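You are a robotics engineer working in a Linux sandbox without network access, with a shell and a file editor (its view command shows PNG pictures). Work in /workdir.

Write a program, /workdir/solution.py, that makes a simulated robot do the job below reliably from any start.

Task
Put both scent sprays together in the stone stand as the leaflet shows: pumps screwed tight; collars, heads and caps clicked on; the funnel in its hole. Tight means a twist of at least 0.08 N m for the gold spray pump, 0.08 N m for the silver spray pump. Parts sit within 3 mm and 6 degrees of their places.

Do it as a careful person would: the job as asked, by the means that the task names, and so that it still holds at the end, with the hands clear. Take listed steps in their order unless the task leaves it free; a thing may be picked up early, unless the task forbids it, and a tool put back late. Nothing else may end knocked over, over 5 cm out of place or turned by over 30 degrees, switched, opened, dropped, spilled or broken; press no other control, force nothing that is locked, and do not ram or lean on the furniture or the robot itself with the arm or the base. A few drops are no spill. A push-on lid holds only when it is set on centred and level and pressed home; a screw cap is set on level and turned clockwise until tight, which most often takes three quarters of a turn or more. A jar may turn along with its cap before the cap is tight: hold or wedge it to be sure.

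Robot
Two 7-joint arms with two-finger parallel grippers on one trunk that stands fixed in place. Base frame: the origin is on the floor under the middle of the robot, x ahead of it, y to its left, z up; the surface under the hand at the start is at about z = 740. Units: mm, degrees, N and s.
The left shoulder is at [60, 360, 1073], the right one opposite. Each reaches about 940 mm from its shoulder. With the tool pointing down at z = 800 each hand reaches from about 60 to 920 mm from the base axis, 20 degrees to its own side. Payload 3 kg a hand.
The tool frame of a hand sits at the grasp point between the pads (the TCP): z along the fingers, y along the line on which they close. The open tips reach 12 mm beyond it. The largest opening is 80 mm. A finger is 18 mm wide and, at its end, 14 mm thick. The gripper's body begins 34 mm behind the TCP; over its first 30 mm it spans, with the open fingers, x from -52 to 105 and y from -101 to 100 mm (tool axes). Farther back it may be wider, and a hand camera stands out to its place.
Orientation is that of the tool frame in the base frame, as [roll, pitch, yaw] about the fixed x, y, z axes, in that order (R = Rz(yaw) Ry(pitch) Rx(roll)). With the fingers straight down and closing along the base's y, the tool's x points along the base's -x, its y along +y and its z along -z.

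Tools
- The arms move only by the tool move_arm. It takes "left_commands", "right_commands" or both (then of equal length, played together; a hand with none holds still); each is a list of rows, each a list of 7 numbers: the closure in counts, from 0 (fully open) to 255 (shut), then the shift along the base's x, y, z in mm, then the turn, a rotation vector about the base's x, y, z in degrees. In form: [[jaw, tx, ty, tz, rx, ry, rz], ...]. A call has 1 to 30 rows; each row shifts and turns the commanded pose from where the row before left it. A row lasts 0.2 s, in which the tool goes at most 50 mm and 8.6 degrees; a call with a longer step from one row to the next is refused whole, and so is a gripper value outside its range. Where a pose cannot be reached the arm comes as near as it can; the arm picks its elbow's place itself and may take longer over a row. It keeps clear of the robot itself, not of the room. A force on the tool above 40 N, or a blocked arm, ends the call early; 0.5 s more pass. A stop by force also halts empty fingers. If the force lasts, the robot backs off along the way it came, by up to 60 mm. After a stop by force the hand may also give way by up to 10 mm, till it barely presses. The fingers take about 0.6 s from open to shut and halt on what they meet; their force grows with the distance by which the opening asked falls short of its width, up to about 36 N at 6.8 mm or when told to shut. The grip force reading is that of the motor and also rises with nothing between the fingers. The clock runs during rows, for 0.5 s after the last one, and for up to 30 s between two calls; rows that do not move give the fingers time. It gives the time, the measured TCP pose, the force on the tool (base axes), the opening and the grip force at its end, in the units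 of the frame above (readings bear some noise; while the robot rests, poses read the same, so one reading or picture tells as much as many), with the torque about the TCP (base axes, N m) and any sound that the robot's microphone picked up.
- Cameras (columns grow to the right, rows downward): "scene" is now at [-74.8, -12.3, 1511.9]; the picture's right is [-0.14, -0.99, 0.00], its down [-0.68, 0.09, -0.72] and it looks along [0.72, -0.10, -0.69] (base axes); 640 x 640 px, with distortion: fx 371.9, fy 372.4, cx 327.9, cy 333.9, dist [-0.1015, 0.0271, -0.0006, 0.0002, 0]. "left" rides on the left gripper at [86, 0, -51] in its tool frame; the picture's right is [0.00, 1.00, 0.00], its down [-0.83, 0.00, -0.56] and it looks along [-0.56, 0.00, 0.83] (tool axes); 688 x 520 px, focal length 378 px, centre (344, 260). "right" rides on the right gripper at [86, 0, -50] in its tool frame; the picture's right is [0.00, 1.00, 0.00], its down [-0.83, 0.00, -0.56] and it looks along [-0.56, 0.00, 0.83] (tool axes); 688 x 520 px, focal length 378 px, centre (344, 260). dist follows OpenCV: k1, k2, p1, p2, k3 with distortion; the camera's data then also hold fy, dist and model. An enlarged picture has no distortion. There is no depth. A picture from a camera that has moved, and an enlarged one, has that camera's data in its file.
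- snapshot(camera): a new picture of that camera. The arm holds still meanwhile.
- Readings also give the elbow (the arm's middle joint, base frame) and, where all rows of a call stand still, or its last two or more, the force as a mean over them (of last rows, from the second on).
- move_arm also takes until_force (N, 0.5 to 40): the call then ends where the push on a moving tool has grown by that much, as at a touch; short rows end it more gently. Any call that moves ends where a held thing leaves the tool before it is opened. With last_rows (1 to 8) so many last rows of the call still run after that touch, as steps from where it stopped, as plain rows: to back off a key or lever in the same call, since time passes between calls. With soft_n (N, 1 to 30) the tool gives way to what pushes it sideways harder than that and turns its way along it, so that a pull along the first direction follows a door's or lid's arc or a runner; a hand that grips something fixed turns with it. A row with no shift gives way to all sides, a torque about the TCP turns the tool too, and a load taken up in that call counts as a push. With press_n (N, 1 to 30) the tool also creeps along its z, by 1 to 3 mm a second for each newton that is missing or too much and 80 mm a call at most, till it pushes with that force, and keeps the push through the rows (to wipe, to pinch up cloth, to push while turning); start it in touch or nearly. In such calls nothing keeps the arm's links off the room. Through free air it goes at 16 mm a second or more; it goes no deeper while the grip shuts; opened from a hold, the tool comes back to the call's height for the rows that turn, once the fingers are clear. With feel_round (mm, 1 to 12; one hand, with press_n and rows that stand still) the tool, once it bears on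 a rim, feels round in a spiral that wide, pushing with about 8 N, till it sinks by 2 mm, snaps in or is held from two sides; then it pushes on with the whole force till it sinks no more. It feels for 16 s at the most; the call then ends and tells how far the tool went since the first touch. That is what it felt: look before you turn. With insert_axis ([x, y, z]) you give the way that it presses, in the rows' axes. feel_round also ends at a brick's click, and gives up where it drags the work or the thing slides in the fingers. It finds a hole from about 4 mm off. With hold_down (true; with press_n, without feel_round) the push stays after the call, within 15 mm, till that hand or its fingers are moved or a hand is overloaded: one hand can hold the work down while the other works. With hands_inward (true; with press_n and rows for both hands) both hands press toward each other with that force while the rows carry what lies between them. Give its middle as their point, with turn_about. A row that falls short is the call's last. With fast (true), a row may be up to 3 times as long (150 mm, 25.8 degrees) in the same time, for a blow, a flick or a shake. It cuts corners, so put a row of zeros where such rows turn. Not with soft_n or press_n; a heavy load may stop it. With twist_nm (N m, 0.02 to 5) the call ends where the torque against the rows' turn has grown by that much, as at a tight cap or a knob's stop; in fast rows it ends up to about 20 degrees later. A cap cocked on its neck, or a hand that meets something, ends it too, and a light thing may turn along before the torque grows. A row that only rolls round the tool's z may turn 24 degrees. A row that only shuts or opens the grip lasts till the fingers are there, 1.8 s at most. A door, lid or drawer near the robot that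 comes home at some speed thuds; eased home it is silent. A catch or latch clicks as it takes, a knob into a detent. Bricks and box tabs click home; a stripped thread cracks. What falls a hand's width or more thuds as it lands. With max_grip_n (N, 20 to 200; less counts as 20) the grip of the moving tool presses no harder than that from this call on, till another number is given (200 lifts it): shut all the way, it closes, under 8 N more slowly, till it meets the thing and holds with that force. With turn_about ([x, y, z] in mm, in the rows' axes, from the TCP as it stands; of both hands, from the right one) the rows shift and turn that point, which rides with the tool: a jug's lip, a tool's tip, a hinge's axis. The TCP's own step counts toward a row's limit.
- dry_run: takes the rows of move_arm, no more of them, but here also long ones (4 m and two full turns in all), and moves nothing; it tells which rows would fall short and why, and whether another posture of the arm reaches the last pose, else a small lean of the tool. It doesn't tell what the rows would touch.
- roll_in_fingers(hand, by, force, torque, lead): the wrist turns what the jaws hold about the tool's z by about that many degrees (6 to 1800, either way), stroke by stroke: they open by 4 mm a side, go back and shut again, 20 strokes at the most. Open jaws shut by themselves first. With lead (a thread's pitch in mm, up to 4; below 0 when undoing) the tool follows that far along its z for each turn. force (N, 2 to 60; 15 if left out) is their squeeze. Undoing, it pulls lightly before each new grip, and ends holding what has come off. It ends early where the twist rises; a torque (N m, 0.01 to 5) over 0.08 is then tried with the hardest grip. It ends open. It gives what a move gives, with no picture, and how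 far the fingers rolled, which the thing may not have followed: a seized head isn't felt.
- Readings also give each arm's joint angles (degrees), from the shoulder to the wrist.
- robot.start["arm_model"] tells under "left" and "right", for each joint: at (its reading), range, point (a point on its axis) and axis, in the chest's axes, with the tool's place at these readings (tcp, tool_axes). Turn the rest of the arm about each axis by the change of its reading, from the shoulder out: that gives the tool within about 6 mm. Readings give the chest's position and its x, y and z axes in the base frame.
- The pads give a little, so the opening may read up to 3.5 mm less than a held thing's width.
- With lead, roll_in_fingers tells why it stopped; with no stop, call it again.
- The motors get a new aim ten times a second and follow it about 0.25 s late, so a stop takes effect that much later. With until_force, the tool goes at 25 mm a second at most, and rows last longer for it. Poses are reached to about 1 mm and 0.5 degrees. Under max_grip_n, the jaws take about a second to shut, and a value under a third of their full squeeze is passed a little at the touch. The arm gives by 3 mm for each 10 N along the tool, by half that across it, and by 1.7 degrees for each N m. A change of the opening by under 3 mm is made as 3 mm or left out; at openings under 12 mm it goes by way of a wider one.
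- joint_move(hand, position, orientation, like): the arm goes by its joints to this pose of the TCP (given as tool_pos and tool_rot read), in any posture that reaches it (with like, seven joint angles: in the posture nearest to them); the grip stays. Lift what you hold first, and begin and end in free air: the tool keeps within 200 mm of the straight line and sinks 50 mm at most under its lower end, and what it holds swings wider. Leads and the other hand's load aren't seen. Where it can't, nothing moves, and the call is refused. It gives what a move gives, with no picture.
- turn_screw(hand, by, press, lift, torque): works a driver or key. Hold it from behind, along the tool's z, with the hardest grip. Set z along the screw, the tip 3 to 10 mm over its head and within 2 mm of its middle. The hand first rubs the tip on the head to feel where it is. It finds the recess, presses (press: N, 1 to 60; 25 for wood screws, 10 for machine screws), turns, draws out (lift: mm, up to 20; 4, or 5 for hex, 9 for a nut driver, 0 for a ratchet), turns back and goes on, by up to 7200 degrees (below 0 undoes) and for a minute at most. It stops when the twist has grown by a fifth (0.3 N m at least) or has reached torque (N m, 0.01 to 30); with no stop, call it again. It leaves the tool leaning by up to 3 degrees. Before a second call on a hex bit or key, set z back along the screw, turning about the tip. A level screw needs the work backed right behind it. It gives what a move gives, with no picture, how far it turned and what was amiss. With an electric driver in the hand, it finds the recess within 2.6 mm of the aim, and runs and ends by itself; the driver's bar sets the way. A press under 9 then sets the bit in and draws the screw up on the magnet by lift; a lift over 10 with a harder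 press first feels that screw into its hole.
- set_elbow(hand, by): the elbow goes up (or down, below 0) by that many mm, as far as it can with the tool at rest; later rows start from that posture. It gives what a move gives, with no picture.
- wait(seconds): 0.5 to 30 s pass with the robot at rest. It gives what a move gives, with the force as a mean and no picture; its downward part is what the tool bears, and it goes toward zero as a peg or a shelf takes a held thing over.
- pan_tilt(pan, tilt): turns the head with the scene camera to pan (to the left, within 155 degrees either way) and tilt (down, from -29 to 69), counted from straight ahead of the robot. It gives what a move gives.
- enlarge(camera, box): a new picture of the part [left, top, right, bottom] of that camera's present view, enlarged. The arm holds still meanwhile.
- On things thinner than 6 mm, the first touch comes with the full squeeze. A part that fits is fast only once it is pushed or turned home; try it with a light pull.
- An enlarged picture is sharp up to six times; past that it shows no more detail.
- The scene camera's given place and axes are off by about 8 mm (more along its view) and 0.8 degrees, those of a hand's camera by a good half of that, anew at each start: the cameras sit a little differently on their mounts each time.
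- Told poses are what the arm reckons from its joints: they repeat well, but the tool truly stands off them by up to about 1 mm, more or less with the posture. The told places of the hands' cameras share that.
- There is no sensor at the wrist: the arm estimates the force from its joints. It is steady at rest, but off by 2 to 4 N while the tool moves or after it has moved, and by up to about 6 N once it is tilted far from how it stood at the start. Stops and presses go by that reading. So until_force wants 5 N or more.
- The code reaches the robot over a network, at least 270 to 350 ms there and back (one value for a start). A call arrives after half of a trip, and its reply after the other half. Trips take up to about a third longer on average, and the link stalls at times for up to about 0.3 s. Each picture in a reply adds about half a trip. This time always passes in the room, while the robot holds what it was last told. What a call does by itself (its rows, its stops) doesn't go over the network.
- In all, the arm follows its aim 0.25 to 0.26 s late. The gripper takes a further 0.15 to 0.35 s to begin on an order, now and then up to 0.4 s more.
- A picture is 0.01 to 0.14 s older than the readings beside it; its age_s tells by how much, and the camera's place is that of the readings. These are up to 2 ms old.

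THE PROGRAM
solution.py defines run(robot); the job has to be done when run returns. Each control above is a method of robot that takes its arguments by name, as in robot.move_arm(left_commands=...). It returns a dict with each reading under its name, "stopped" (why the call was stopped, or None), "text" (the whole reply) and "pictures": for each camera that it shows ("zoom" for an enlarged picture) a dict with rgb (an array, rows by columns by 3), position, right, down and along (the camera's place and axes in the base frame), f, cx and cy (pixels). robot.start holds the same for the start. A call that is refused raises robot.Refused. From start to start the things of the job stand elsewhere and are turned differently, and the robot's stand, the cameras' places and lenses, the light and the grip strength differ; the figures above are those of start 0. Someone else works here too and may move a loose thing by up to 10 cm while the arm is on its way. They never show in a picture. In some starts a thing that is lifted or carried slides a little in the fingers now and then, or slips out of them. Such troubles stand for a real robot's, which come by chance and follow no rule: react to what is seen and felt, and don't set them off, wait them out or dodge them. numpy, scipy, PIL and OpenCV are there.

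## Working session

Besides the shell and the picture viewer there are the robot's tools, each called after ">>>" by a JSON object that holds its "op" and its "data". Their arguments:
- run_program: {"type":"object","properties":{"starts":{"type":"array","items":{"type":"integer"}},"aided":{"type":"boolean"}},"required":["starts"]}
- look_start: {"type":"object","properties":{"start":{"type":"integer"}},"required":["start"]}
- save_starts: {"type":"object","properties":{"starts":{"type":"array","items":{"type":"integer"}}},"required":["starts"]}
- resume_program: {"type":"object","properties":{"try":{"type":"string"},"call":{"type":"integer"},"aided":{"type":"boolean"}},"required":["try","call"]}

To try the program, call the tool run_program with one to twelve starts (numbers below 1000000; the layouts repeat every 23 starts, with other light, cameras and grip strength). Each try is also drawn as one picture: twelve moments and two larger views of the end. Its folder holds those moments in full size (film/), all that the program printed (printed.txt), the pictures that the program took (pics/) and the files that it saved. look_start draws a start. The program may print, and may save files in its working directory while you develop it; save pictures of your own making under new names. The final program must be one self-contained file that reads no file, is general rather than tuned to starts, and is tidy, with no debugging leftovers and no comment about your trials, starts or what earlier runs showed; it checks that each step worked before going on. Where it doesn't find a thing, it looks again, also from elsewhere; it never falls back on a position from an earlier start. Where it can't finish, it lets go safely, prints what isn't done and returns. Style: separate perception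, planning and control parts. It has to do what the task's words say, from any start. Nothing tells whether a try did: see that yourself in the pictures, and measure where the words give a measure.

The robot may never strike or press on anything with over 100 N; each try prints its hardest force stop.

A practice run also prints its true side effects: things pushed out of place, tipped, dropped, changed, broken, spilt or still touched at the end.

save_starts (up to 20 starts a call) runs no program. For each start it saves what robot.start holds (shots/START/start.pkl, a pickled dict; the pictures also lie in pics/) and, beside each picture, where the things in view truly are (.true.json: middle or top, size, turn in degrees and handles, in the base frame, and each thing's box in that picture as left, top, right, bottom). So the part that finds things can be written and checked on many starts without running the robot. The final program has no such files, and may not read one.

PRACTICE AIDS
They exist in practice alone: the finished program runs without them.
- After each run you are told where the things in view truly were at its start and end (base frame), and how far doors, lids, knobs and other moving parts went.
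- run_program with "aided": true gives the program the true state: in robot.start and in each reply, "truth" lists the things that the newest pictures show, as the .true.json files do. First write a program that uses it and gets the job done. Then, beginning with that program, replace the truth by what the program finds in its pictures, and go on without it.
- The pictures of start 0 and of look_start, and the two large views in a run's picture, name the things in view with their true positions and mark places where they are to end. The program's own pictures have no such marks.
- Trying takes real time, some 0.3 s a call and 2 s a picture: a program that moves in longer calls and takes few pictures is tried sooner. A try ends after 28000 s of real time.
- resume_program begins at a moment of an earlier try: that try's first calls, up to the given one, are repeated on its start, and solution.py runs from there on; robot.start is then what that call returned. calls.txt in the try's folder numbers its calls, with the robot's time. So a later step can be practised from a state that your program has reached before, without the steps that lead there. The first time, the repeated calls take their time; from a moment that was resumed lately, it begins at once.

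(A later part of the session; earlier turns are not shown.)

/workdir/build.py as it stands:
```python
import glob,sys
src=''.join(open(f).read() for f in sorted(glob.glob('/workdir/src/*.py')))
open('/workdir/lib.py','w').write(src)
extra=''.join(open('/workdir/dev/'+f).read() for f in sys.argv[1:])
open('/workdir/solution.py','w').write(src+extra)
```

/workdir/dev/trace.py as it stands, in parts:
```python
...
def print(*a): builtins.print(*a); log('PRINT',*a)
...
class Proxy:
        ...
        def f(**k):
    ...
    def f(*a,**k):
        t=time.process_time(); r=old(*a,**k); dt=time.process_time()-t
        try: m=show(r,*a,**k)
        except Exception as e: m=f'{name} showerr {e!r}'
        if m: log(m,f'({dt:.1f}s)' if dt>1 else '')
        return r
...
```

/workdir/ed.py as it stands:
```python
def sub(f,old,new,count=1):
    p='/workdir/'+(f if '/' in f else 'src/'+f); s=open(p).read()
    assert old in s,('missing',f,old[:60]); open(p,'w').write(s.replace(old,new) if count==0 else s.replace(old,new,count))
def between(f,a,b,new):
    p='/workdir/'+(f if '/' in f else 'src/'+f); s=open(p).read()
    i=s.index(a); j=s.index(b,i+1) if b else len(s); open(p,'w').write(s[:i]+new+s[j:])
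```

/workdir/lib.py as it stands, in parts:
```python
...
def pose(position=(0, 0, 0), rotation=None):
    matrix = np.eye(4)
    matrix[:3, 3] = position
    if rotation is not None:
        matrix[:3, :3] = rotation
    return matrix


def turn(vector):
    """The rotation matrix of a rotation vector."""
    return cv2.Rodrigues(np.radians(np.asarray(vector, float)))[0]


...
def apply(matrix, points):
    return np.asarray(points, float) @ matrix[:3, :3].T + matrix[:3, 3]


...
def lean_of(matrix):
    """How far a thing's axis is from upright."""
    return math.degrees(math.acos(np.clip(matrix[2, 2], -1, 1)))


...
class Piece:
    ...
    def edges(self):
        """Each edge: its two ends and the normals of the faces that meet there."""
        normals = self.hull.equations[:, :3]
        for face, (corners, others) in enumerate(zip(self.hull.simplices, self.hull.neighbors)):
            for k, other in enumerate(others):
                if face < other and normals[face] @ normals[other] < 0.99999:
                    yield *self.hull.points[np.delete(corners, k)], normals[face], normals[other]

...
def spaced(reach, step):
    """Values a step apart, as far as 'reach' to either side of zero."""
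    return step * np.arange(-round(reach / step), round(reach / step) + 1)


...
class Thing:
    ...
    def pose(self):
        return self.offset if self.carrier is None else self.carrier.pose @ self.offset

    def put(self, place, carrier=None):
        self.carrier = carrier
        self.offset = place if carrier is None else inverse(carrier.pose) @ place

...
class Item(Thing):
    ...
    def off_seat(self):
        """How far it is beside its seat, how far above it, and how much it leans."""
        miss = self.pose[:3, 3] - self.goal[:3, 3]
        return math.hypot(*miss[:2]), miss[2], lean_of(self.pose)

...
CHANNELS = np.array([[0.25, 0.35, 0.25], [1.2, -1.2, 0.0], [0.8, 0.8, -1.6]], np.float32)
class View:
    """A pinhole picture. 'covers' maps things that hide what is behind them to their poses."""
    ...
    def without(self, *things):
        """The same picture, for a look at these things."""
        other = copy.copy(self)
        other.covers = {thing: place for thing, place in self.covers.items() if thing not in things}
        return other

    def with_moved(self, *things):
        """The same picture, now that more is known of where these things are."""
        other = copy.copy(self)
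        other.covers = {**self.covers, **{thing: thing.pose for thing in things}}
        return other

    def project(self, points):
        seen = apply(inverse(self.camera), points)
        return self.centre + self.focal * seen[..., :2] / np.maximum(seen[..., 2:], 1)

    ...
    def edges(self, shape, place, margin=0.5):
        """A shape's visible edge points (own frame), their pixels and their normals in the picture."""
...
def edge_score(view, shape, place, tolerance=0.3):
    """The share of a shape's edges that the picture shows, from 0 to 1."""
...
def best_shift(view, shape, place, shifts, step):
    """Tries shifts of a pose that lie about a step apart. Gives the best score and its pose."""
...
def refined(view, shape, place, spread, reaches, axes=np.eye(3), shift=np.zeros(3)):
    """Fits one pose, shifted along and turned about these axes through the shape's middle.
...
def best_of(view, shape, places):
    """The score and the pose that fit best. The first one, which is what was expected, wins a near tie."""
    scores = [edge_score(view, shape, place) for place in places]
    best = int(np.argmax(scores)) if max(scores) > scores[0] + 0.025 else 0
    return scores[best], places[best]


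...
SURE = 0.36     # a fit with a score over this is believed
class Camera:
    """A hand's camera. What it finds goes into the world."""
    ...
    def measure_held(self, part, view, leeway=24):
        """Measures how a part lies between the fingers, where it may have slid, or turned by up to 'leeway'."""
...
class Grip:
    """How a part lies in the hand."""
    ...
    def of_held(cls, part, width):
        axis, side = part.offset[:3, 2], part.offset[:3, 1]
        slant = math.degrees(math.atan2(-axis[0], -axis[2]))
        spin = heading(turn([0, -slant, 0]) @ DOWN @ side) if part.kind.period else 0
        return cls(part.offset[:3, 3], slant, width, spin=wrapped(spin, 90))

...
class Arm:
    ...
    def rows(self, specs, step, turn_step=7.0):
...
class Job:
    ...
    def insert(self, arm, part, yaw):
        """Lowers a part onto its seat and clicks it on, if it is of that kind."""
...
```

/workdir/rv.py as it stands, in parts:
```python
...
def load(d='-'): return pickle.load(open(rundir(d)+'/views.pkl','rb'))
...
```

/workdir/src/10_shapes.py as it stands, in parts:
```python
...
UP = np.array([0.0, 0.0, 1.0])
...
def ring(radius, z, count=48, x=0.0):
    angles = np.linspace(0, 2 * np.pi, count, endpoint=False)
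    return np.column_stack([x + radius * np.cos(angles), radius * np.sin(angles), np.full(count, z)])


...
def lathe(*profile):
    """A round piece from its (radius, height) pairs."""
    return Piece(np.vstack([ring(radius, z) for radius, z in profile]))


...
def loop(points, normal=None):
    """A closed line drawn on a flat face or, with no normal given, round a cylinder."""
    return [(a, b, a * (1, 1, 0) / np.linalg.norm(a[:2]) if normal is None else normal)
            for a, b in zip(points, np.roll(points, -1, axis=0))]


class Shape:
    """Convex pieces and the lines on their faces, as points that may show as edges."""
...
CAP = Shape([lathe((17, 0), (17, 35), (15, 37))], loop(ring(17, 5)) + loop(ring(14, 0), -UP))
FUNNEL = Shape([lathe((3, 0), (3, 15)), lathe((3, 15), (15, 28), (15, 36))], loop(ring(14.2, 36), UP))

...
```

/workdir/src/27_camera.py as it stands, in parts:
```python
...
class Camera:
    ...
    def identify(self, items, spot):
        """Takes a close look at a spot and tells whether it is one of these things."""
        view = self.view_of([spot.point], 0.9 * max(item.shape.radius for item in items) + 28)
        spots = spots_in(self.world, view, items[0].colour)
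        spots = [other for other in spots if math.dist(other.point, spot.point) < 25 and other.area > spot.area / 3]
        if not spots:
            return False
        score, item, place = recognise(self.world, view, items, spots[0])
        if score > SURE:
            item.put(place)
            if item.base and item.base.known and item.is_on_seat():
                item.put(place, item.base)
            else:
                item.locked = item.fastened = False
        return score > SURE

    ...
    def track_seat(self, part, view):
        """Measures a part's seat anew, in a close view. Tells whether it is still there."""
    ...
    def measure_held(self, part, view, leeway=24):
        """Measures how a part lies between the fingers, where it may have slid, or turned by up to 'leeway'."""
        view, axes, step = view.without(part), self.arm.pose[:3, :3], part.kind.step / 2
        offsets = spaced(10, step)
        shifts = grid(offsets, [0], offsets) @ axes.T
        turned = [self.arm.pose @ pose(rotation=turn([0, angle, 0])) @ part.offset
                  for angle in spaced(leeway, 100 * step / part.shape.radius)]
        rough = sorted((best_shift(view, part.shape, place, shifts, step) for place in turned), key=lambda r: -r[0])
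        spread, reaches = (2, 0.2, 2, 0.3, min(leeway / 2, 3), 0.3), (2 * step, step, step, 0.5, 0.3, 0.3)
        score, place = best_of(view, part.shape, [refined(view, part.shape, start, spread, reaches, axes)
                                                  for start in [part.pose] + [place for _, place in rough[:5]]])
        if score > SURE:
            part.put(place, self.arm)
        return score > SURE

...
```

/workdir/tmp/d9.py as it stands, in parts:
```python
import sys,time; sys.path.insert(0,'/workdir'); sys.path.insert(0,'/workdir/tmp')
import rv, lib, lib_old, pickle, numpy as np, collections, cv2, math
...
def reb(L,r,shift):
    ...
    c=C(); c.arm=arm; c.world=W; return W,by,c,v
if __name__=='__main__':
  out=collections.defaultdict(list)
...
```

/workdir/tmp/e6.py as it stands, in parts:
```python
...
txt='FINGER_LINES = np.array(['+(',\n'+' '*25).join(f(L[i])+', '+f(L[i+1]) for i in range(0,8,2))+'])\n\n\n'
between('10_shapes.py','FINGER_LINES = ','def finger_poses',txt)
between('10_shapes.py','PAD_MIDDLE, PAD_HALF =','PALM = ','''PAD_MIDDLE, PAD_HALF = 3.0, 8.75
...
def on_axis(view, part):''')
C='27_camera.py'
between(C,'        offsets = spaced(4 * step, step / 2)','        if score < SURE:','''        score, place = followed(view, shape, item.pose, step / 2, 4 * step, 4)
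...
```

```bash
cd /workdir && export OMP_NUM_THREADS=1 && cat > tmp/d11.py <<'EOF'
import sys,glob,pickle,os; sys.path.insert(0,'/workdir'); sys.path.insert(0,'/workdir/tmp')
import rv, lib as L, numpy as np, collections
from d9 import reb
from lib import *
np.set_printoptions(precision=2,suppress=True,linewidth=200)
def episodes():
    if os.path.exists('tmp/ep.pkl'): return pickle.load(open('tmp/ep.pkl','rb'))
    out=[]
    for run in (27,28):
      for d in sorted(glob.glob(f'/workdir/runs/{run:03d}_*')):
        tag=f"{run}:{d.split('start')[-1]}"; cur=None
        for k,r in enumerate(rv.load(tag)):
            held=[n for n,P in r['fits'] if r['world'].get(n,(0,0))[1]==r['side']]
            if not any(c==r['side'] for _,c in r['world'].values()): cur=None
            if held and held[0] in r['truth']:
                if cur is None: cur=[]; out.append((tag,held[0],cur))
                r['k']=k; cur.append(r)
    pickle.dump(out,open('tmp/ep.pkl','wb')); return out
def old(c,part,view,leeway): return L.Camera.measure_held(c,part,view,leeway)
def make(margin=.025,sp=2,rot=3,keep=5):
  def new(self,part,view,leeway):
    view, axes, step = view.without(part), self.arm.pose[:3, :3], part.kind.step / 2
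    across = np.cross(part.hub - view.eye, axes[:, 1])
    shifts = spaced(10, step)[:, None] * across / np.linalg.norm(across)
    turned = [self.arm.pose @ pose(rotation=turn([0, angle, 0])) @ part.offset for angle in spaced(leeway, 100 * step / part.shape.radius)]
    rough = sorted(((*best_shift(view, part.shape, place, shifts, step), place) for place in turned), key=lambda r: -r[0])
    spread, reaches = (sp, 0.2, sp, 0.3, min(leeway / 2, rot), 0.3), (2 * step, step, step, 0.5, 0.3, 0.3)
    places=[refined(view, part.shape, place, spread, reaches, axes, (start-place)[:3,3]) for _,start,place in [(0,part.pose,part.pose)]+rough[:keep]]
    scores=[edge_score(view,part.shape,p) for p in places]
    best=int(np.argmax(scores)) if max(scores)>scores[0]+margin else 0
    if scores[best]>SURE: part.put(places[best],self.arm)
    return scores[best]>SURE
  return new
def test(f,kinds,pert=None,show=3.5):
    E=collections.defaultdict(list)
    for tag,n,views in EP:
        if n.split()[-1] not in kinds: continue
        off=None
        for i,r in enumerate(views[:1] if pert else views):
            W,by,c,v=reb(L,r,(.78,0,.9) if tag<'28' else (0,0,0)); p=by[n]
            if off is not None: p.offset=off
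            if pert: p.put(pose((0,0,pert[0]))@c.arm.pose@pose(rotation=turn([0,pert[1],0]))@p.offset,c.arm)
            lee=1 if p.kind.fastening=='screw' and p.base.known and p.off_seat()[1]<60 and p.off_seat()[0]<15 else 24
            ok=f(c,p,v,lee); off=p.offset
            e=apply(p.pose,p.shape.middle)-r['truth'][n]['centre']; s=r['truth'][n]['centre']-v.eye; s/=np.linalg.norm(s)
            row=[e@s,np.linalg.norm(e-s*(e@s)),lean_of(p.pose)-r['truth'][n]['tilt'],ok]; E[n.split()[-1]].append(row)
            if abs(row[0])>show or abs(row[2])>show+1 or not ok: print(f"{tag}/{r['k']}{n.split()[-1][:2]}",np.round(row[:3],1),'' if ok else 'X',end='; ')
    print()
    for k in sorted(E):
        a=np.array(E[k],float); print('  ',k,len(a),'mean',a.mean(0),'sd',a[:,:3].std(0),'max',np.abs(a[:,:3]).max(0).round(1))
EP=episodes()
if __name__=='__main__':
    ALL=('pump','funnel','head','cap','collar','flacon')
    for e in sys.argv[1:]: print('>>',e); eval(e)
EOF
time python3 tmp/d11.py "test(old,ALL,show=5)" "test(make(),ALL)" "test(make(.06),('pump','funnel'))"
```

```text
>> test(old,ALL,show=5)
27:12/83pu [-8.4  2.9 -0.4] ; 27:12/84pu [-6.9  2.  -1.3] ; 27:12/89pu [ 5.1  0.6 -5.5] ; 27:9/159fu [-5.7  1.3  3.8] ; 28:18/138fu [-6.6  1.8  1.6] ; 28:18/141fu [-5.4  1.3 -2. ] ; 28:18/142fu [-8.5  2.2 -1.7] ; 28:19/70pu [-5.8  2.3  0.7] ; 28:19/71pu [-10.2   4.3   0. ] ; 28:19/171fu [-5.1  1.5  0.3] ; 
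   cap 124 mean [-0.37  0.61  0.05  1.  ] sd [0.44 0.36 0.62] max [1.3 1.8 4.1]
   collar 127 mean [-0.14  0.63  0.22  1.  ] sd [0.69 0.36 0.24] max [3.  1.7 0.7]
   flacon 126 mean [ 0.16  0.85 -0.18  1.  ] sd [0.84 0.73 0.8 ] max [2.5 3.8 2.8]
   funnel 65 mean [-1.05  0.78 -0.8   1.  ] sd [1.93 0.5  1.43] max [8.5 2.3 4.7]
   head 134 mean [-0.45  0.6   0.07  1.  ] sd [0.98 0.31 0.87] max [2.8 2.  4.9]
   pump 180 mean [ 0.25  0.86 -0.21  1.  ] sd [1.55 0.72 0.91] max [10.2  4.3  5.5]
>> test(make(),ALL)
27:10/151fu [-1.   0.6 -4.7] ; 27:10/152fu [-0.7  0.6 -4.7] ; 27:12/86pu [ 4.6  0.6 -3.9] ; 27:12/87pu [ 4.3  0.5 -2.4] X; 27:15/107he [ 2.2  0.5 -4.9] ; 27:15/108he [-0.   0.3 10.4] ; 27:15/110he [-0.7  1.  10.3] ; 28:18/141fu [-3.6  1.6 -1.7] ; 28:19/168fu [-4.6  0.6 -1.5] ; 28:19/171fu [-4.7  1.5  0.2] ; 
   cap 124 mean [-0.37  0.61  0.05  1.  ] sd [0.44 0.36 0.62] max [1.3 1.8 4.1]
   collar 127 mean [-0.14  0.63  0.22  1.  ] sd [0.68 0.36 0.24] max [3.  1.7 0.7]
   flacon 126 mean [ 0.15  0.85 -0.17  1.  ] sd [0.83 0.72 0.81] max [2.5 3.8 2.8]
   funnel 65 mean [-0.96  0.75 -0.92  1.  ] sd [1.02 0.46 1.3 ] max [4.7 2.3 4.7]
   head 134 mean [-0.47  0.61  0.26  1.  ] sd [0.97 0.31 1.49] max [ 2.8  2.  10.4]
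   pump 180 mean [ 0.41  0.8  -0.13  0.99] sd [0.8  0.64 0.63] max [4.6 3.6 3.9]
>> test(make(.06),('pump','funnel'))
27:10/151fu [-1.   0.6 -4.7] ; 27:10/152fu [-0.7  0.6 -4.7] ; 27:12/86pu [ 4.6  0.6 -3.9] ; 27:12/87pu [ 4.3  0.5 -2.4] X; 28:18/140fu [-4.   1.3 -1. ] ; 28:18/141fu [-5.4  1.5 -1.9] ; 28:18/142fu [-6.9  2.5 -1.6] ; 28:19/168fu [-4.6  0.6 -1.5] ; 28:19/171fu [-4.7  1.5  0.2] ; 
   funnel 65 mean [-1.08  0.77 -0.97  1.  ] sd [1.35 0.5  1.27] max [6.9 2.5 4.7]
   pump 180 mean [ 0.41  0.8  -0.13  0.99] sd [0.8  0.64 0.63] max [4.6 3.6 3.9]
real	5m29.535s
user	4m57.948s
sys	0m11.006s
```

```bash
cd /workdir && python3 rv.py 28:18 137,139 2 760
```

```text
(no output)
```

View /workdir/tmp/m.png

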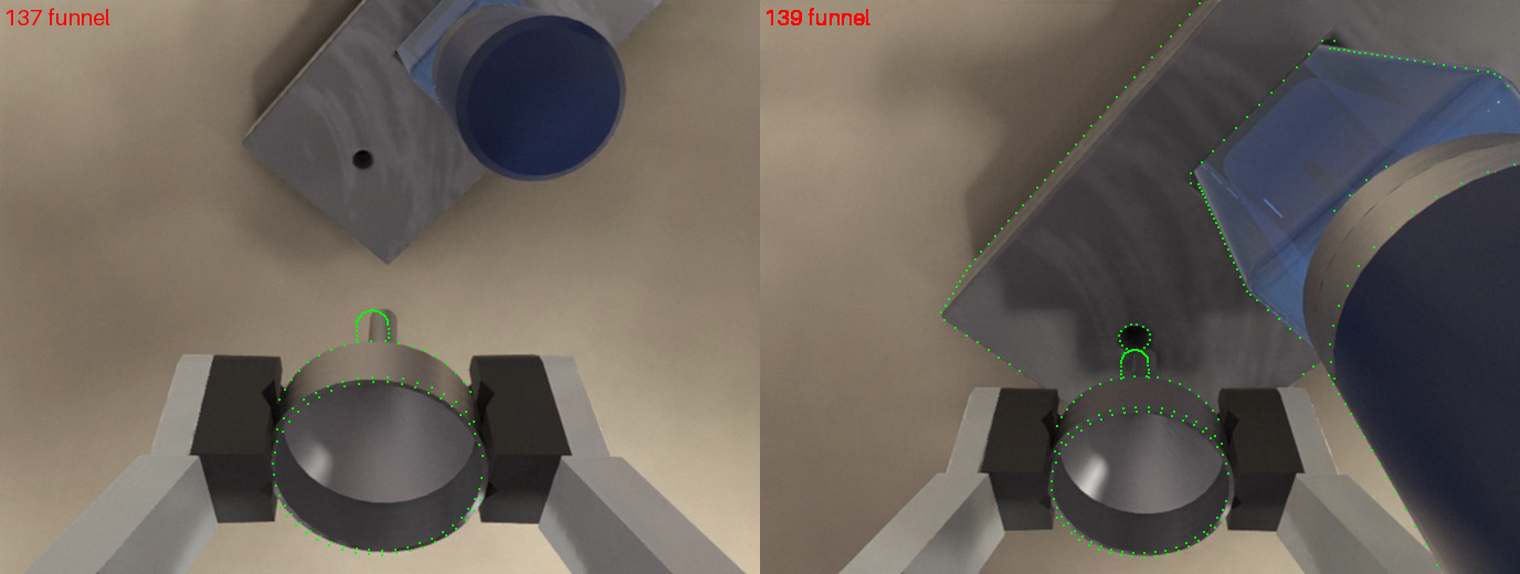

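```bash
cd /workdir && export OMP_NUM_THREADS=1 && cat > tmp/d12.py <<'EOF'
from d11 import *
import cv2
ims=[]
for tag,n,views in EP:
    if n=='funnel' and len(ims)<8:
        r=views[0]; W,by,c,v=reb(L,r,(.78,0,.9) if tag<'28' else (0,0,0)); p=by[n]; make()(c,p,v,24)
        px=v.project(apply(p.pose,p.shape.corners)); lo,hi=px.min(0),px.max(0); m=(lo+hi)/2; h=(hi-lo).max()*.56
        s=380/(2*h); M=np.array([[s,0,-s*(m[0]-h)],[0,s,-s*(m[1]-h)]]); im=cv2.warpAffine(v.rgb,M,(380,380),flags=cv2.INTER_CUBIC)
        for q in v.without(p).edges(p.shape,p.pose)[1][::2]: cv2.circle(im,tuple((M@[*q,1]).round().astype(int)),1,(0,255,0),-1)
        cv2.putText(im,f"{tag} {Grip.of_held(p,0).slant:.0f}",(4,16),0,.5,(255,0,0)); ims.append(im)
cv2.imwrite('tmp/m.png',np.vstack([np.hstack(ims[:4]),np.hstack(ims[4:])])[...,::-1])
EOF
PYTHONPATH=tmp python3 tmp/d12.py
```

```text
Traceback (most recent call last):
  File "/workdir/tmp/d12.py", line 1, in <module>
    from d11 import *
  File "/workdir/tmp/d11.py", line 2, in <module>
    import rv, lib as L, numpy as np, collections
  File "/workdir/rv.py", line 2, in <module>
    from dv import *
  File "/workdir/dv.py", line 1, in <module>
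    from lib import *
  File "/workdir/lib.py", line 18, in <module>
    import cv2
ModuleNotFoundError: No module named 'cv2'
```

View /workdir/tmp/m.png

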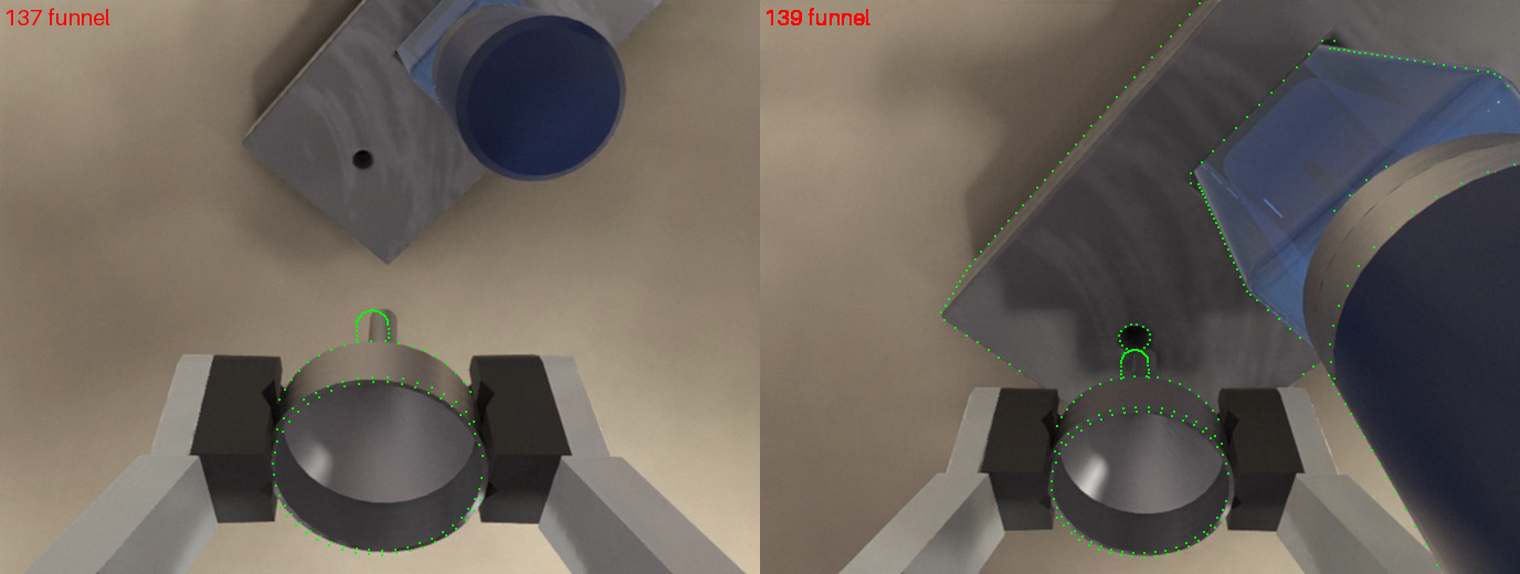

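```bash
cd /workdir && export OMP_NUM_THREADS=1 && python3 tmp/d12.py
```

```text
(no output)
```

View /workdir/tmp/m.png

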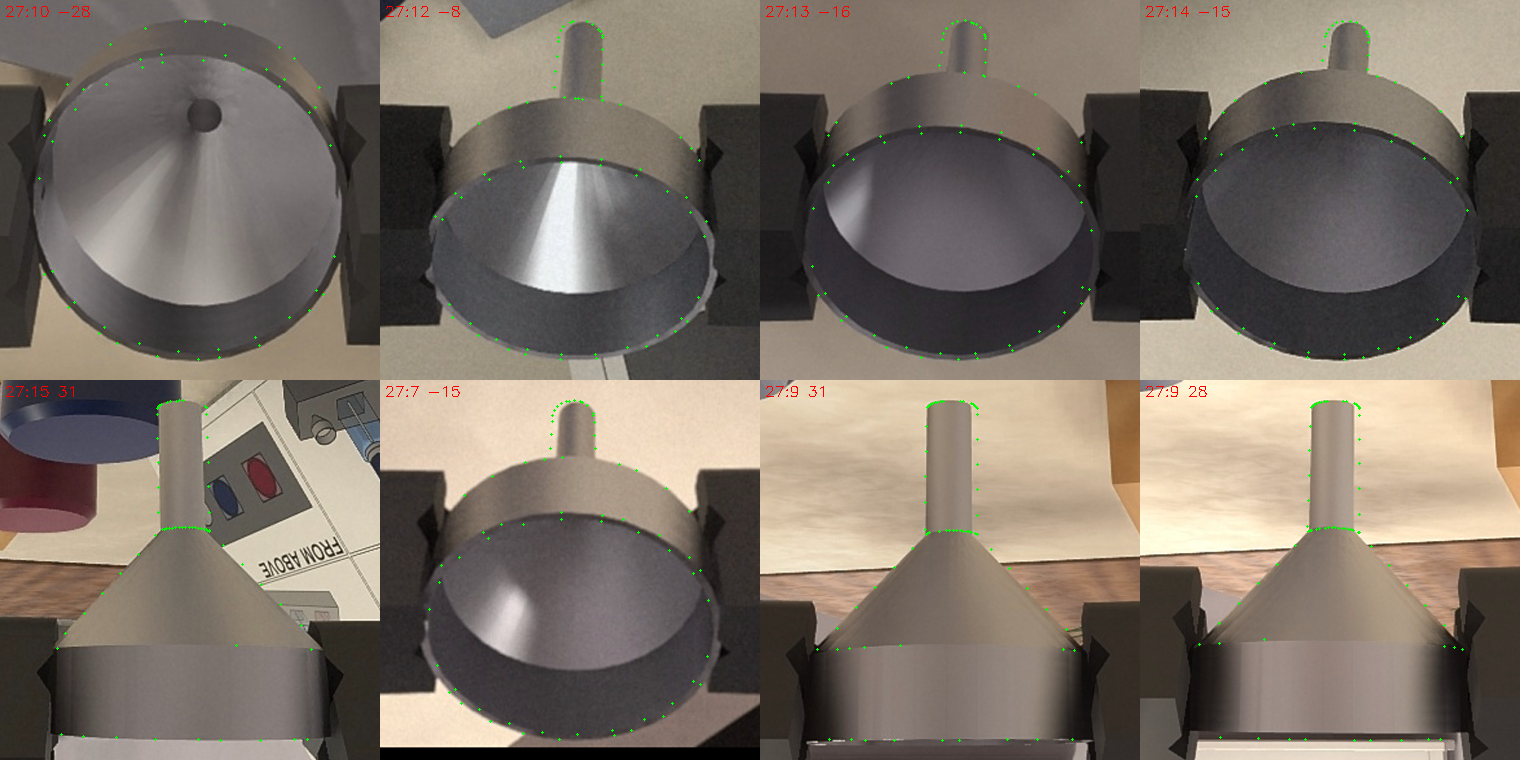

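```bash
cd /workdir && export OMP_NUM_THREADS=1 && python3 - <<'EOF'
from ed import *
sub('10_shapes.py','FUNNEL = Shape([lathe((3, 0), (3, 15)), lathe((3, 15), (15, 28), (15, 36))], loop(ring(14.2, 36), UP))','FUNNEL = Shape([lathe((2.55, 0), (2.55, 15)), lathe((2.55, 15), (15, 28), (15, 36))], loop(ring(14.45, 36), UP))')
sub('tmp/d11.py','def make(margin=.025,sp=2,rot=3,keep=5):','def make(margin=.025,sp=2,rot=3,keep=5,roll=.3):')
sub('tmp/d11.py','(sp, 0.2, sp, 0.3, min','(sp, 0.2, sp, roll, min')
EOF
python3 build.py trace.py; time python3 tmp/d11.py "test(make(),('funnel',))" "test(make(roll=1.5),('funnel','head'))" "test(make(.04,roll=1.5,sp=.7,rot=2),('funnel','head'))" "test(make(.04,roll=1.5,sp=.3,rot=2),('funnel','head'))"
```

```text
>> test(make(),('funnel',))
28:18/141fu [-3.5  1.7 -0.7] ; 28:19/167fu [-3.5  1.4  0.2] ; 28:19/168fu [-5.6  0.9 -0.9] ; 28:19/171fu [-5.6  1.7  1. ] ; 
   funnel 65 mean [-1.24  0.75 -0.78  1.  ] sd [1.13 0.49 1.18] max [5.6 2.5 3.9]
>> test(make(roll=1.5),('funnel','head'))
27:15/107he [ 2.2  0.5 -4.8] ; 27:15/108he [ 0.   0.3 10.8] ; 
   funnel 65 mean [-0.89  0.58 -0.32  1.  ] sd [0.52 0.33 0.81] max [2.6 2.  2.7]
   head 134 mean [-0.47  0.61  0.25  1.  ] sd [0.97 0.31 1.24] max [ 2.8  2.  10.8]
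>> test(make(.04,roll=1.5,sp=.7,rot=2),('funnel','head'))
27:15/105he [2.6 0.6 4.8] ; 27:15/107he [ 2.6  0.5 -4.8] ; 27:15/110he [-0.7  0.8  9.8] ; 
   funnel 65 mean [-0.87  0.59 -0.3   1.  ] sd [0.57 0.34 0.79] max [3.1 2.  2.6]
   head 134 mean [-0.38  0.61  0.17  1.  ] sd [0.98 0.31 1.31] max [2.7 2.  9.8]
>> test(make(.04,roll=1.5,sp=.3,rot=2),('funnel','head'))
27:15/105he [3.6 0.6 3.7] ; 27:15/107he [ 3.8  0.5 -4.4] ; 27:15/112he [1.3 0.1 9.7] ; 27:15/176fu [ 0.7  4.3 -1.8] X; 27:15/178fu [0.4 3.7 1.4] X; 27:15/179fu [0.9 3.9 1.4] X; 27:15/180fu [0.3 4.6 0.3] X; 27:15/181fu [ 0.7  4.6 -0.3] X; 27:15/182fu [0.9 4.6 0.1] X; 
   funnel 65 mean [-0.69  0.93 -0.24  0.91] sd [0.78 1.12 0.83] max [3.5 4.6 2.6]
   head 134 mean [-0.15  0.61  0.15  1.  ] sd [1.12 0.32 1.32] max [3.8 2.1 9.7]
real	1m29.922s
user	1m22.744s
sys	0m2.472s
```

```bash
cd /workdir && export OMP_NUM_THREADS=1 && cat > tmp/d13.py <<'EOF'
from d11 import *
import cv2
ims=[]; f=make(roll=1.5)
for tag,n,views in EP:
    if 'head' in n:
        es=[]; off=None
        for r in views:
            W,by,c,v=reb(L,r,(.78,0,.9) if tag<'28' else (0,0,0)); p=by[n]
            if off is not None: p.offset=off
            s=r['truth'][n]['centre']-v.eye; s/=np.linalg.norm(s); E=lambda:(apply(p.pose,p.shape.middle)-r['truth'][n]['centre'])@s
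            if off is None: e0=E()
            f(c,p,v,24); off=p.offset; es.append(E())
        print(tag,n[:4],f"slant {Grip.of_held(p,0).slant:.0f} prior {e0:.1f}",np.round(es,1),f"{edge_score(v.without(p),p.shape,p.pose):.2f}")
        if (abs(np.mean(es)+.4)>1 or tag=='28:34') and len(ims)<8:
            px=v.project(apply(p.pose,p.shape.corners)); lo,hi=px.min(0),px.max(0); m=(lo+hi)/2; h=(hi-lo).max()*.6
            s=380/(2*h); M=np.array([[s,0,-s*(m[0]-h)],[0,s,-s*(m[1]-h)]]); im=cv2.warpAffine(v.rgb,M,(380,380),flags=cv2.INTER_CUBIC)
            for q in v.without(p).edges(p.shape,p.pose)[1]: cv2.circle(im,tuple((M@[*q,1]).round().astype(int)),1,(0,255,0),-1)
            cv2.putText(im,f"{tag} {np.mean(es):.1f}",(4,16),0,.5,(255,0,0)); ims.append(im)
ims+=[ims[0]*0]*(8-len(ims))
cv2.imwrite('tmp/m.png',np.vstack([np.hstack(ims[:4]),np.hstack(ims[4:])])[...,::-1])
EOF
python3 tmp/d13.py
```

```text
27:10 gold slant 8 prior 1.1 [-0.1  0.3  0.1  0.4  0.4] 0.67
27:10 silv slant 0 prior 0.0 [-1.9 -1.5 -1.7] 0.60
27:12 gold slant -0 prior 1.0 [-0.4 -0.5 -0.4 -0.8 -0.5  0. ] 0.69
27:12 silv slant -0 prior 1.1 [ 0.2 -1.  -1.1 -1.3 -1.1 -1.  -1. ] 0.57
27:13 gold slant 14 prior -0.3 [-0.6  0.4  0.5] 0.74
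27:13 silv slant 14 prior -0.8 [-0.8 -1.  -0.4 -0.7 -0.4 -1.2 -1.4] 0.65
27:14 gold slant 0 prior 0.1 [-1.5 -0.5 -0.4] 0.68
27:14 silv slant -0 prior -0.9 [-1.1 -1.6 -1.  -1.4] 0.64
27:15 gold slant 28 prior 4.5 [2.5 2.2 0.  1.6 0.4 1.1 1.5 0.6 1.5 0.5 1.1 0.3] 0.71
27:15 silv slant -0 prior 0.3 [-0.4 -1.1 -0.9 -0.9 -0.8] 0.60
27:7 gold slant -0 prior 0.2 [ 0.1  0.2 -0.1 -0.3] 0.67
27:7 silv slant 0 prior 0.2 [-0.5 -0.3 -0.6] 0.57
27:9 gold slant -0 prior 0.1 [-0.1  0.2  0.2] 0.64
27:9 silv slant 0 prior -0.5 [-1.1 -1.5 -1.5 -1.6 -1.4] 0.61
28:16 gold slant 15 prior -0.6 [-0.5 -1.2 -0.6 -0.7] 0.76
28:16 silv slant 0 prior -1.2 [-1.7 -1.9 -1.3 -2.4 -2.4] 0.62
28:17 gold slant 0 prior 0.0 [-0.3  0.4  0.5  0.6  0.7  0.6  0.6  0.7] 0.61
28:17 silv slant 14 prior -1.7 [-2.1 -0.7 -0.5] 0.63
28:18 gold slant -0 prior -0.1 [-0.3 -0.1  0.3] 0.63
28:18 silv slant -0 prior -0.6 [-0.9 -1.8 -1.3 -1.7 -1.9] 0.62
28:19 gold slant 0 prior 0.3 [ 0.1  0.6 -0.3  0.3  0.3  0.3  0.1  0.3] 0.65
28:19 silv slant -0 prior -1.0 [-1.1 -0.7 -1.  -0.9] 0.62
28:32 gold slant 7 prior -0.3 [-0.4  0.   0.   0.6] 0.73
28:32 silv slant -0 prior -1.0 [-1.3 -1.  -1.6 -0.8 -0.6] 0.61
28:34 gold slant 8 prior 0.2 [1.3 0.7 0.5 0.6 0.6] 0.67
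28:34 silv slant -1 prior -0.6 [-0.8 -1.  -1.3] 0.59
28:8 gold slant 15 prior -0.0 [-0.9 -0.7 -0.8 -1. ] 0.75
28:8 silv slant -1 prior -2.0 [-2.6 -2.4 -2.8] 0.64
```

View /workdir/tmp/m.png

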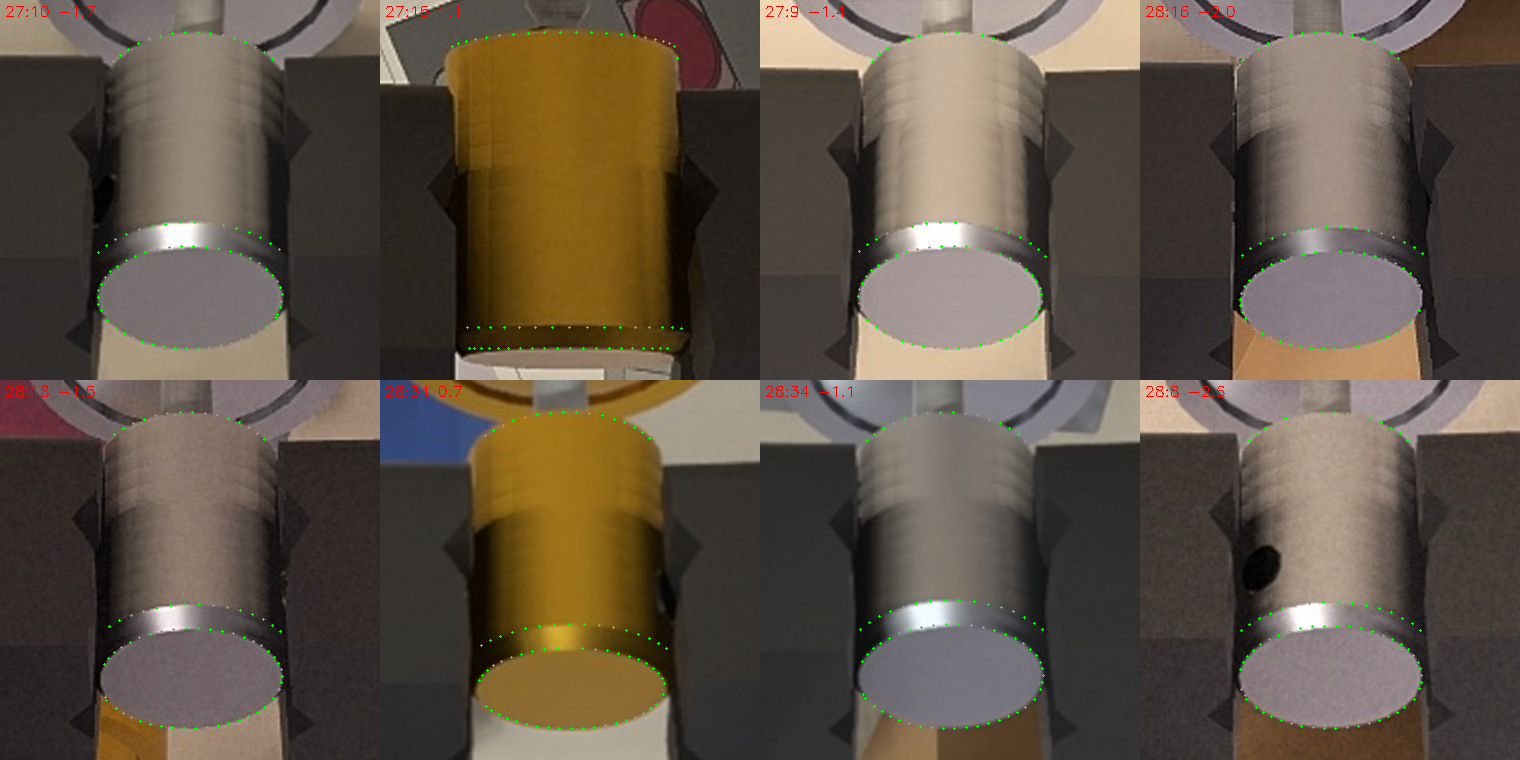

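```bash
cd /workdir && export OMP_NUM_THREADS=1 && python3 - <<'EOF'
from ed import *
between('27_camera.py','        offsets = spaced(10, step)','        if score > SURE:\n            part.put(place, self.arm)','''        across = np.cross(part.hub - view.eye, axes[:, 1])
        shifts = spaced(10, step)[:, None] * across / np.linalg.norm(across)
        turned = [self.arm.pose @ pose(rotation=turn([0, angle, 0])) @ part.offset
                  for angle in spaced(leeway, 100 * step / part.shape.radius)]
        rough = sorted(((*best_shift(view, part.shape, place, shifts, step), place) for place in turned),
                       key=lambda r: -r[0])
        spread, reaches = (2, 0.2, 2, 1.5, min(leeway / 2, 3), 0.3), (2 * step, step, step, 0.5, 0.3, 0.3)
        places = [refined(view, part.shape, place, spread, reaches, axes, (start - place)[:3, 3])
                  for _, start, place in [(0, part.pose, part.pose)] + rough[:5]]
        score, place = best_of(view, part.shape, places)
''')
EOF
python3 build.py trace.py; cat > tmp/d14.py <<'EOF'
from d11 import *
import cv2,math
log_slopes=View.slopes
def lin(k):
  def slopes(self, blur):
    blur = 2 ** (round(2 * math.log2(max(blur, 1.0))) / 2)
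    if blur not in self._slopes:
        level=cv2.GaussianBlur(self.rgb.astype(np.float32), (0, 0), blur)
        n=round(k*blur)|1
        around=cv2.blur(level,(n,n))+25
        self._slopes[blur] = [(cv2.Sobel(level, cv2.CV_32F, dx, 1 - dx) /around) @ CHANNELS.T * (blur * 0.31) for dx in (1, 0)]
    return self._slopes[blur]
  return slopes
def rel(kinds,slopes):
    View.slopes=slopes; E=collections.defaultdict(list)
    for tag,n,views in EP:
        if n.split()[-1] not in kinds or tag in('27:8',): continue
        off=None; rows=[]
        for r in views[:4]:
            W,by,c,v=reb(L,r,(.78,0,.9) if tag<'28' else (0,0,0)); p=by[n]
            if off is not None: p.offset=off
            if not p.base.known or p.base.name not in r['truth']: continue
            lee=1 if p.kind.fastening=='screw' and p.off_seat()[1]<60 and p.off_seat()[0]<15 else 24
            Camera.measure_held(c,p,v,lee); off=p.offset
            if r is views[0] or p.off_seat()[0]>4 or not Camera.track_seat(c,p,v.with_moved(p)): continue
            s=r['truth'][n]['centre']-v.eye; s/=np.linalg.norm(s)
            eh=apply(p.pose,p.shape.middle)-r['truth'][n]['centre']; eb=apply(p.base.pose,p.base.shape.middle)-r['truth'][p.base.name]['centre']
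            fw=s[:2]/np.linalg.norm(s[:2]); rows.append([eh@s,eb@s,(eh-eb)[:2]@fw,(eh-eb)[2],edge_score(v.without(p),p.shape,p.pose)])
        if rows: E[n].append(np.median(rows,0))
    for k in sorted(E):
        a=np.array(E[k],float); print('  ',k,len(a),'mean',a.mean(0),'sd',a.std(0))
if __name__=='__main__':
    for e in sys.argv[1:]: print('>>',e); eval(e)
EOF
time python3 tmp/d14.py "rel(('head','collar','cap'),log_slopes)" "rel(('head','collar','cap'),lin(12))"
```

```text
>> rel(('head','collar','cap'),log_slopes)
   blue cap 13 mean [-0.27 -0.07 -0.26 -0.01  0.69] sd [0.33 0.37 0.41 0.3  0.03]
   gold collar 14 mean [ 0.12  0.79 -0.35  0.78  0.79] sd [0.66 0.51 0.4  0.4  0.01]
   gold head 14 mean [ 0.12  0.51 -0.3   0.34  0.69] sd [0.6  0.36 0.45 0.32 0.04]
   red cap 13 mean [-0.39  0.5  -0.71  0.69  0.73] sd [0.3  0.41 0.57 0.23 0.03]
   silver collar 14 mean [-0.24 -0.45  0.4   0.17  0.69] sd [0.44 0.39 0.38 0.37 0.02]
   silver head 14 mean [-1.26 -0.16 -0.84  0.74  0.61] sd [0.57 0.45 0.35 0.22 0.03]
>> rel(('head','collar','cap'),lin(12))
   blue cap 13 mean [-0.4  -0.05 -0.38  0.04  0.69] sd [0.32 0.39 0.44 0.33 0.02]
   gold collar 14 mean [-0.1   0.66 -0.41  0.82  0.78] sd [0.7  0.56 0.35 0.32 0.01]
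   gold head 14 mean [-0.38  0.27 -0.57  0.39  0.68] sd [0.63 0.36 0.49 0.28 0.04]
   red cap 13 mean [-0.65  0.19 -0.69  0.56  0.73] sd [0.28 0.33 0.51 0.26 0.03]
   silver collar 14 mean [-0.27 -0.43  0.35  0.2   0.69] sd [0.44 0.37 0.36 0.37 0.02]
   silver head 14 mean [-1.22 -0.2  -0.76  0.69  0.61] sd [0.51 0.45 0.32 0.19 0.02]
real	7m30.577s
user	6m15.606s
sys	0m24.026s
```

```bash
cd /workdir && for d in runs/02[3-8]_*; do grep -B3 -H "PRINT.*slipped" $d/log.txt | sed -E 's/ q\[[^]]*\]//; s/runs.//; s/.log.txt//; s/, /,/g; s/STOP.*/STOP/' | cut -c1-170; done
```

```text
027_start14-plan pink flacon: left seat slant 7.1 o[ 6.48 -0.12 51.02] c0.0 start None end [684.3  72.9 798.7 -81.3   7.1] 
027_start14-  [133] move l 3x j255 [0.0,0.0,41.6,0.0,0.0,0.0]  -> [683.6,331.8,832.3] F[0.3,-0.9,-1.9] w34.0  
027_start14-  [135] move l 7x j255 [0.7,-258.9,0.4,-0.0,0.1,1.6]  -> [684.4,171.2,833.7] F[-0.6,-0.8,0.7] w0.0 STOP
027_start14:PRINT pink flacon: it slipped out of the fingers
027_start15-== deliver left red cap
027_start15-plan red cap: left seat slant 7.4 o[ 3.46  0.   28.16] c0.0 start None end [764.1 187.3 843.4 -45.    7.4] 
027_start15-  [791] move l 8x j255 [0.0,0.0,118.7,0.0,0.0,0.0]  -> [600.1,164.6,878.9] F[-1.1,0.4,-0.3] w0.4 STOP
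027_start15:PRINT red cap: it slipped out of the fingers
028_start16-== deliver right blue cap
028_start16-plan blue cap: right seat slant 7.1 o[ 2.38 -0.   29.21] c0.0 start None end [690.3 -30.2 842.2  60.    7.1] 
028_start16-  [763] move r 8x j255 [0.0,0.0,117.8,0.0,0.0,0.0]  -> [551.0,-72.2,841.0] F[-1.8,-1.0,0.2] w22.8 STOP
028_start16:PRINT blue cap: it slipped out of the fingers
028_start8-== deliver left pink flacon
028_start8-plan pink flacon: left seat slant 15.4 o[13.27 -0.11 49.75] c0.0 start None end [762.1  67.5 799.1  -9.   15.4] 
028_start8-  [88] move l 3x j255 [0.0,0.0,40.7,0.0,0.0,0.0]  -> [595.4,232.2,833.0] F[-1.2,0.4,-1.4] w0.0 STOP
028_start8:PRINT pink flacon: it slipped out of the fingers
```

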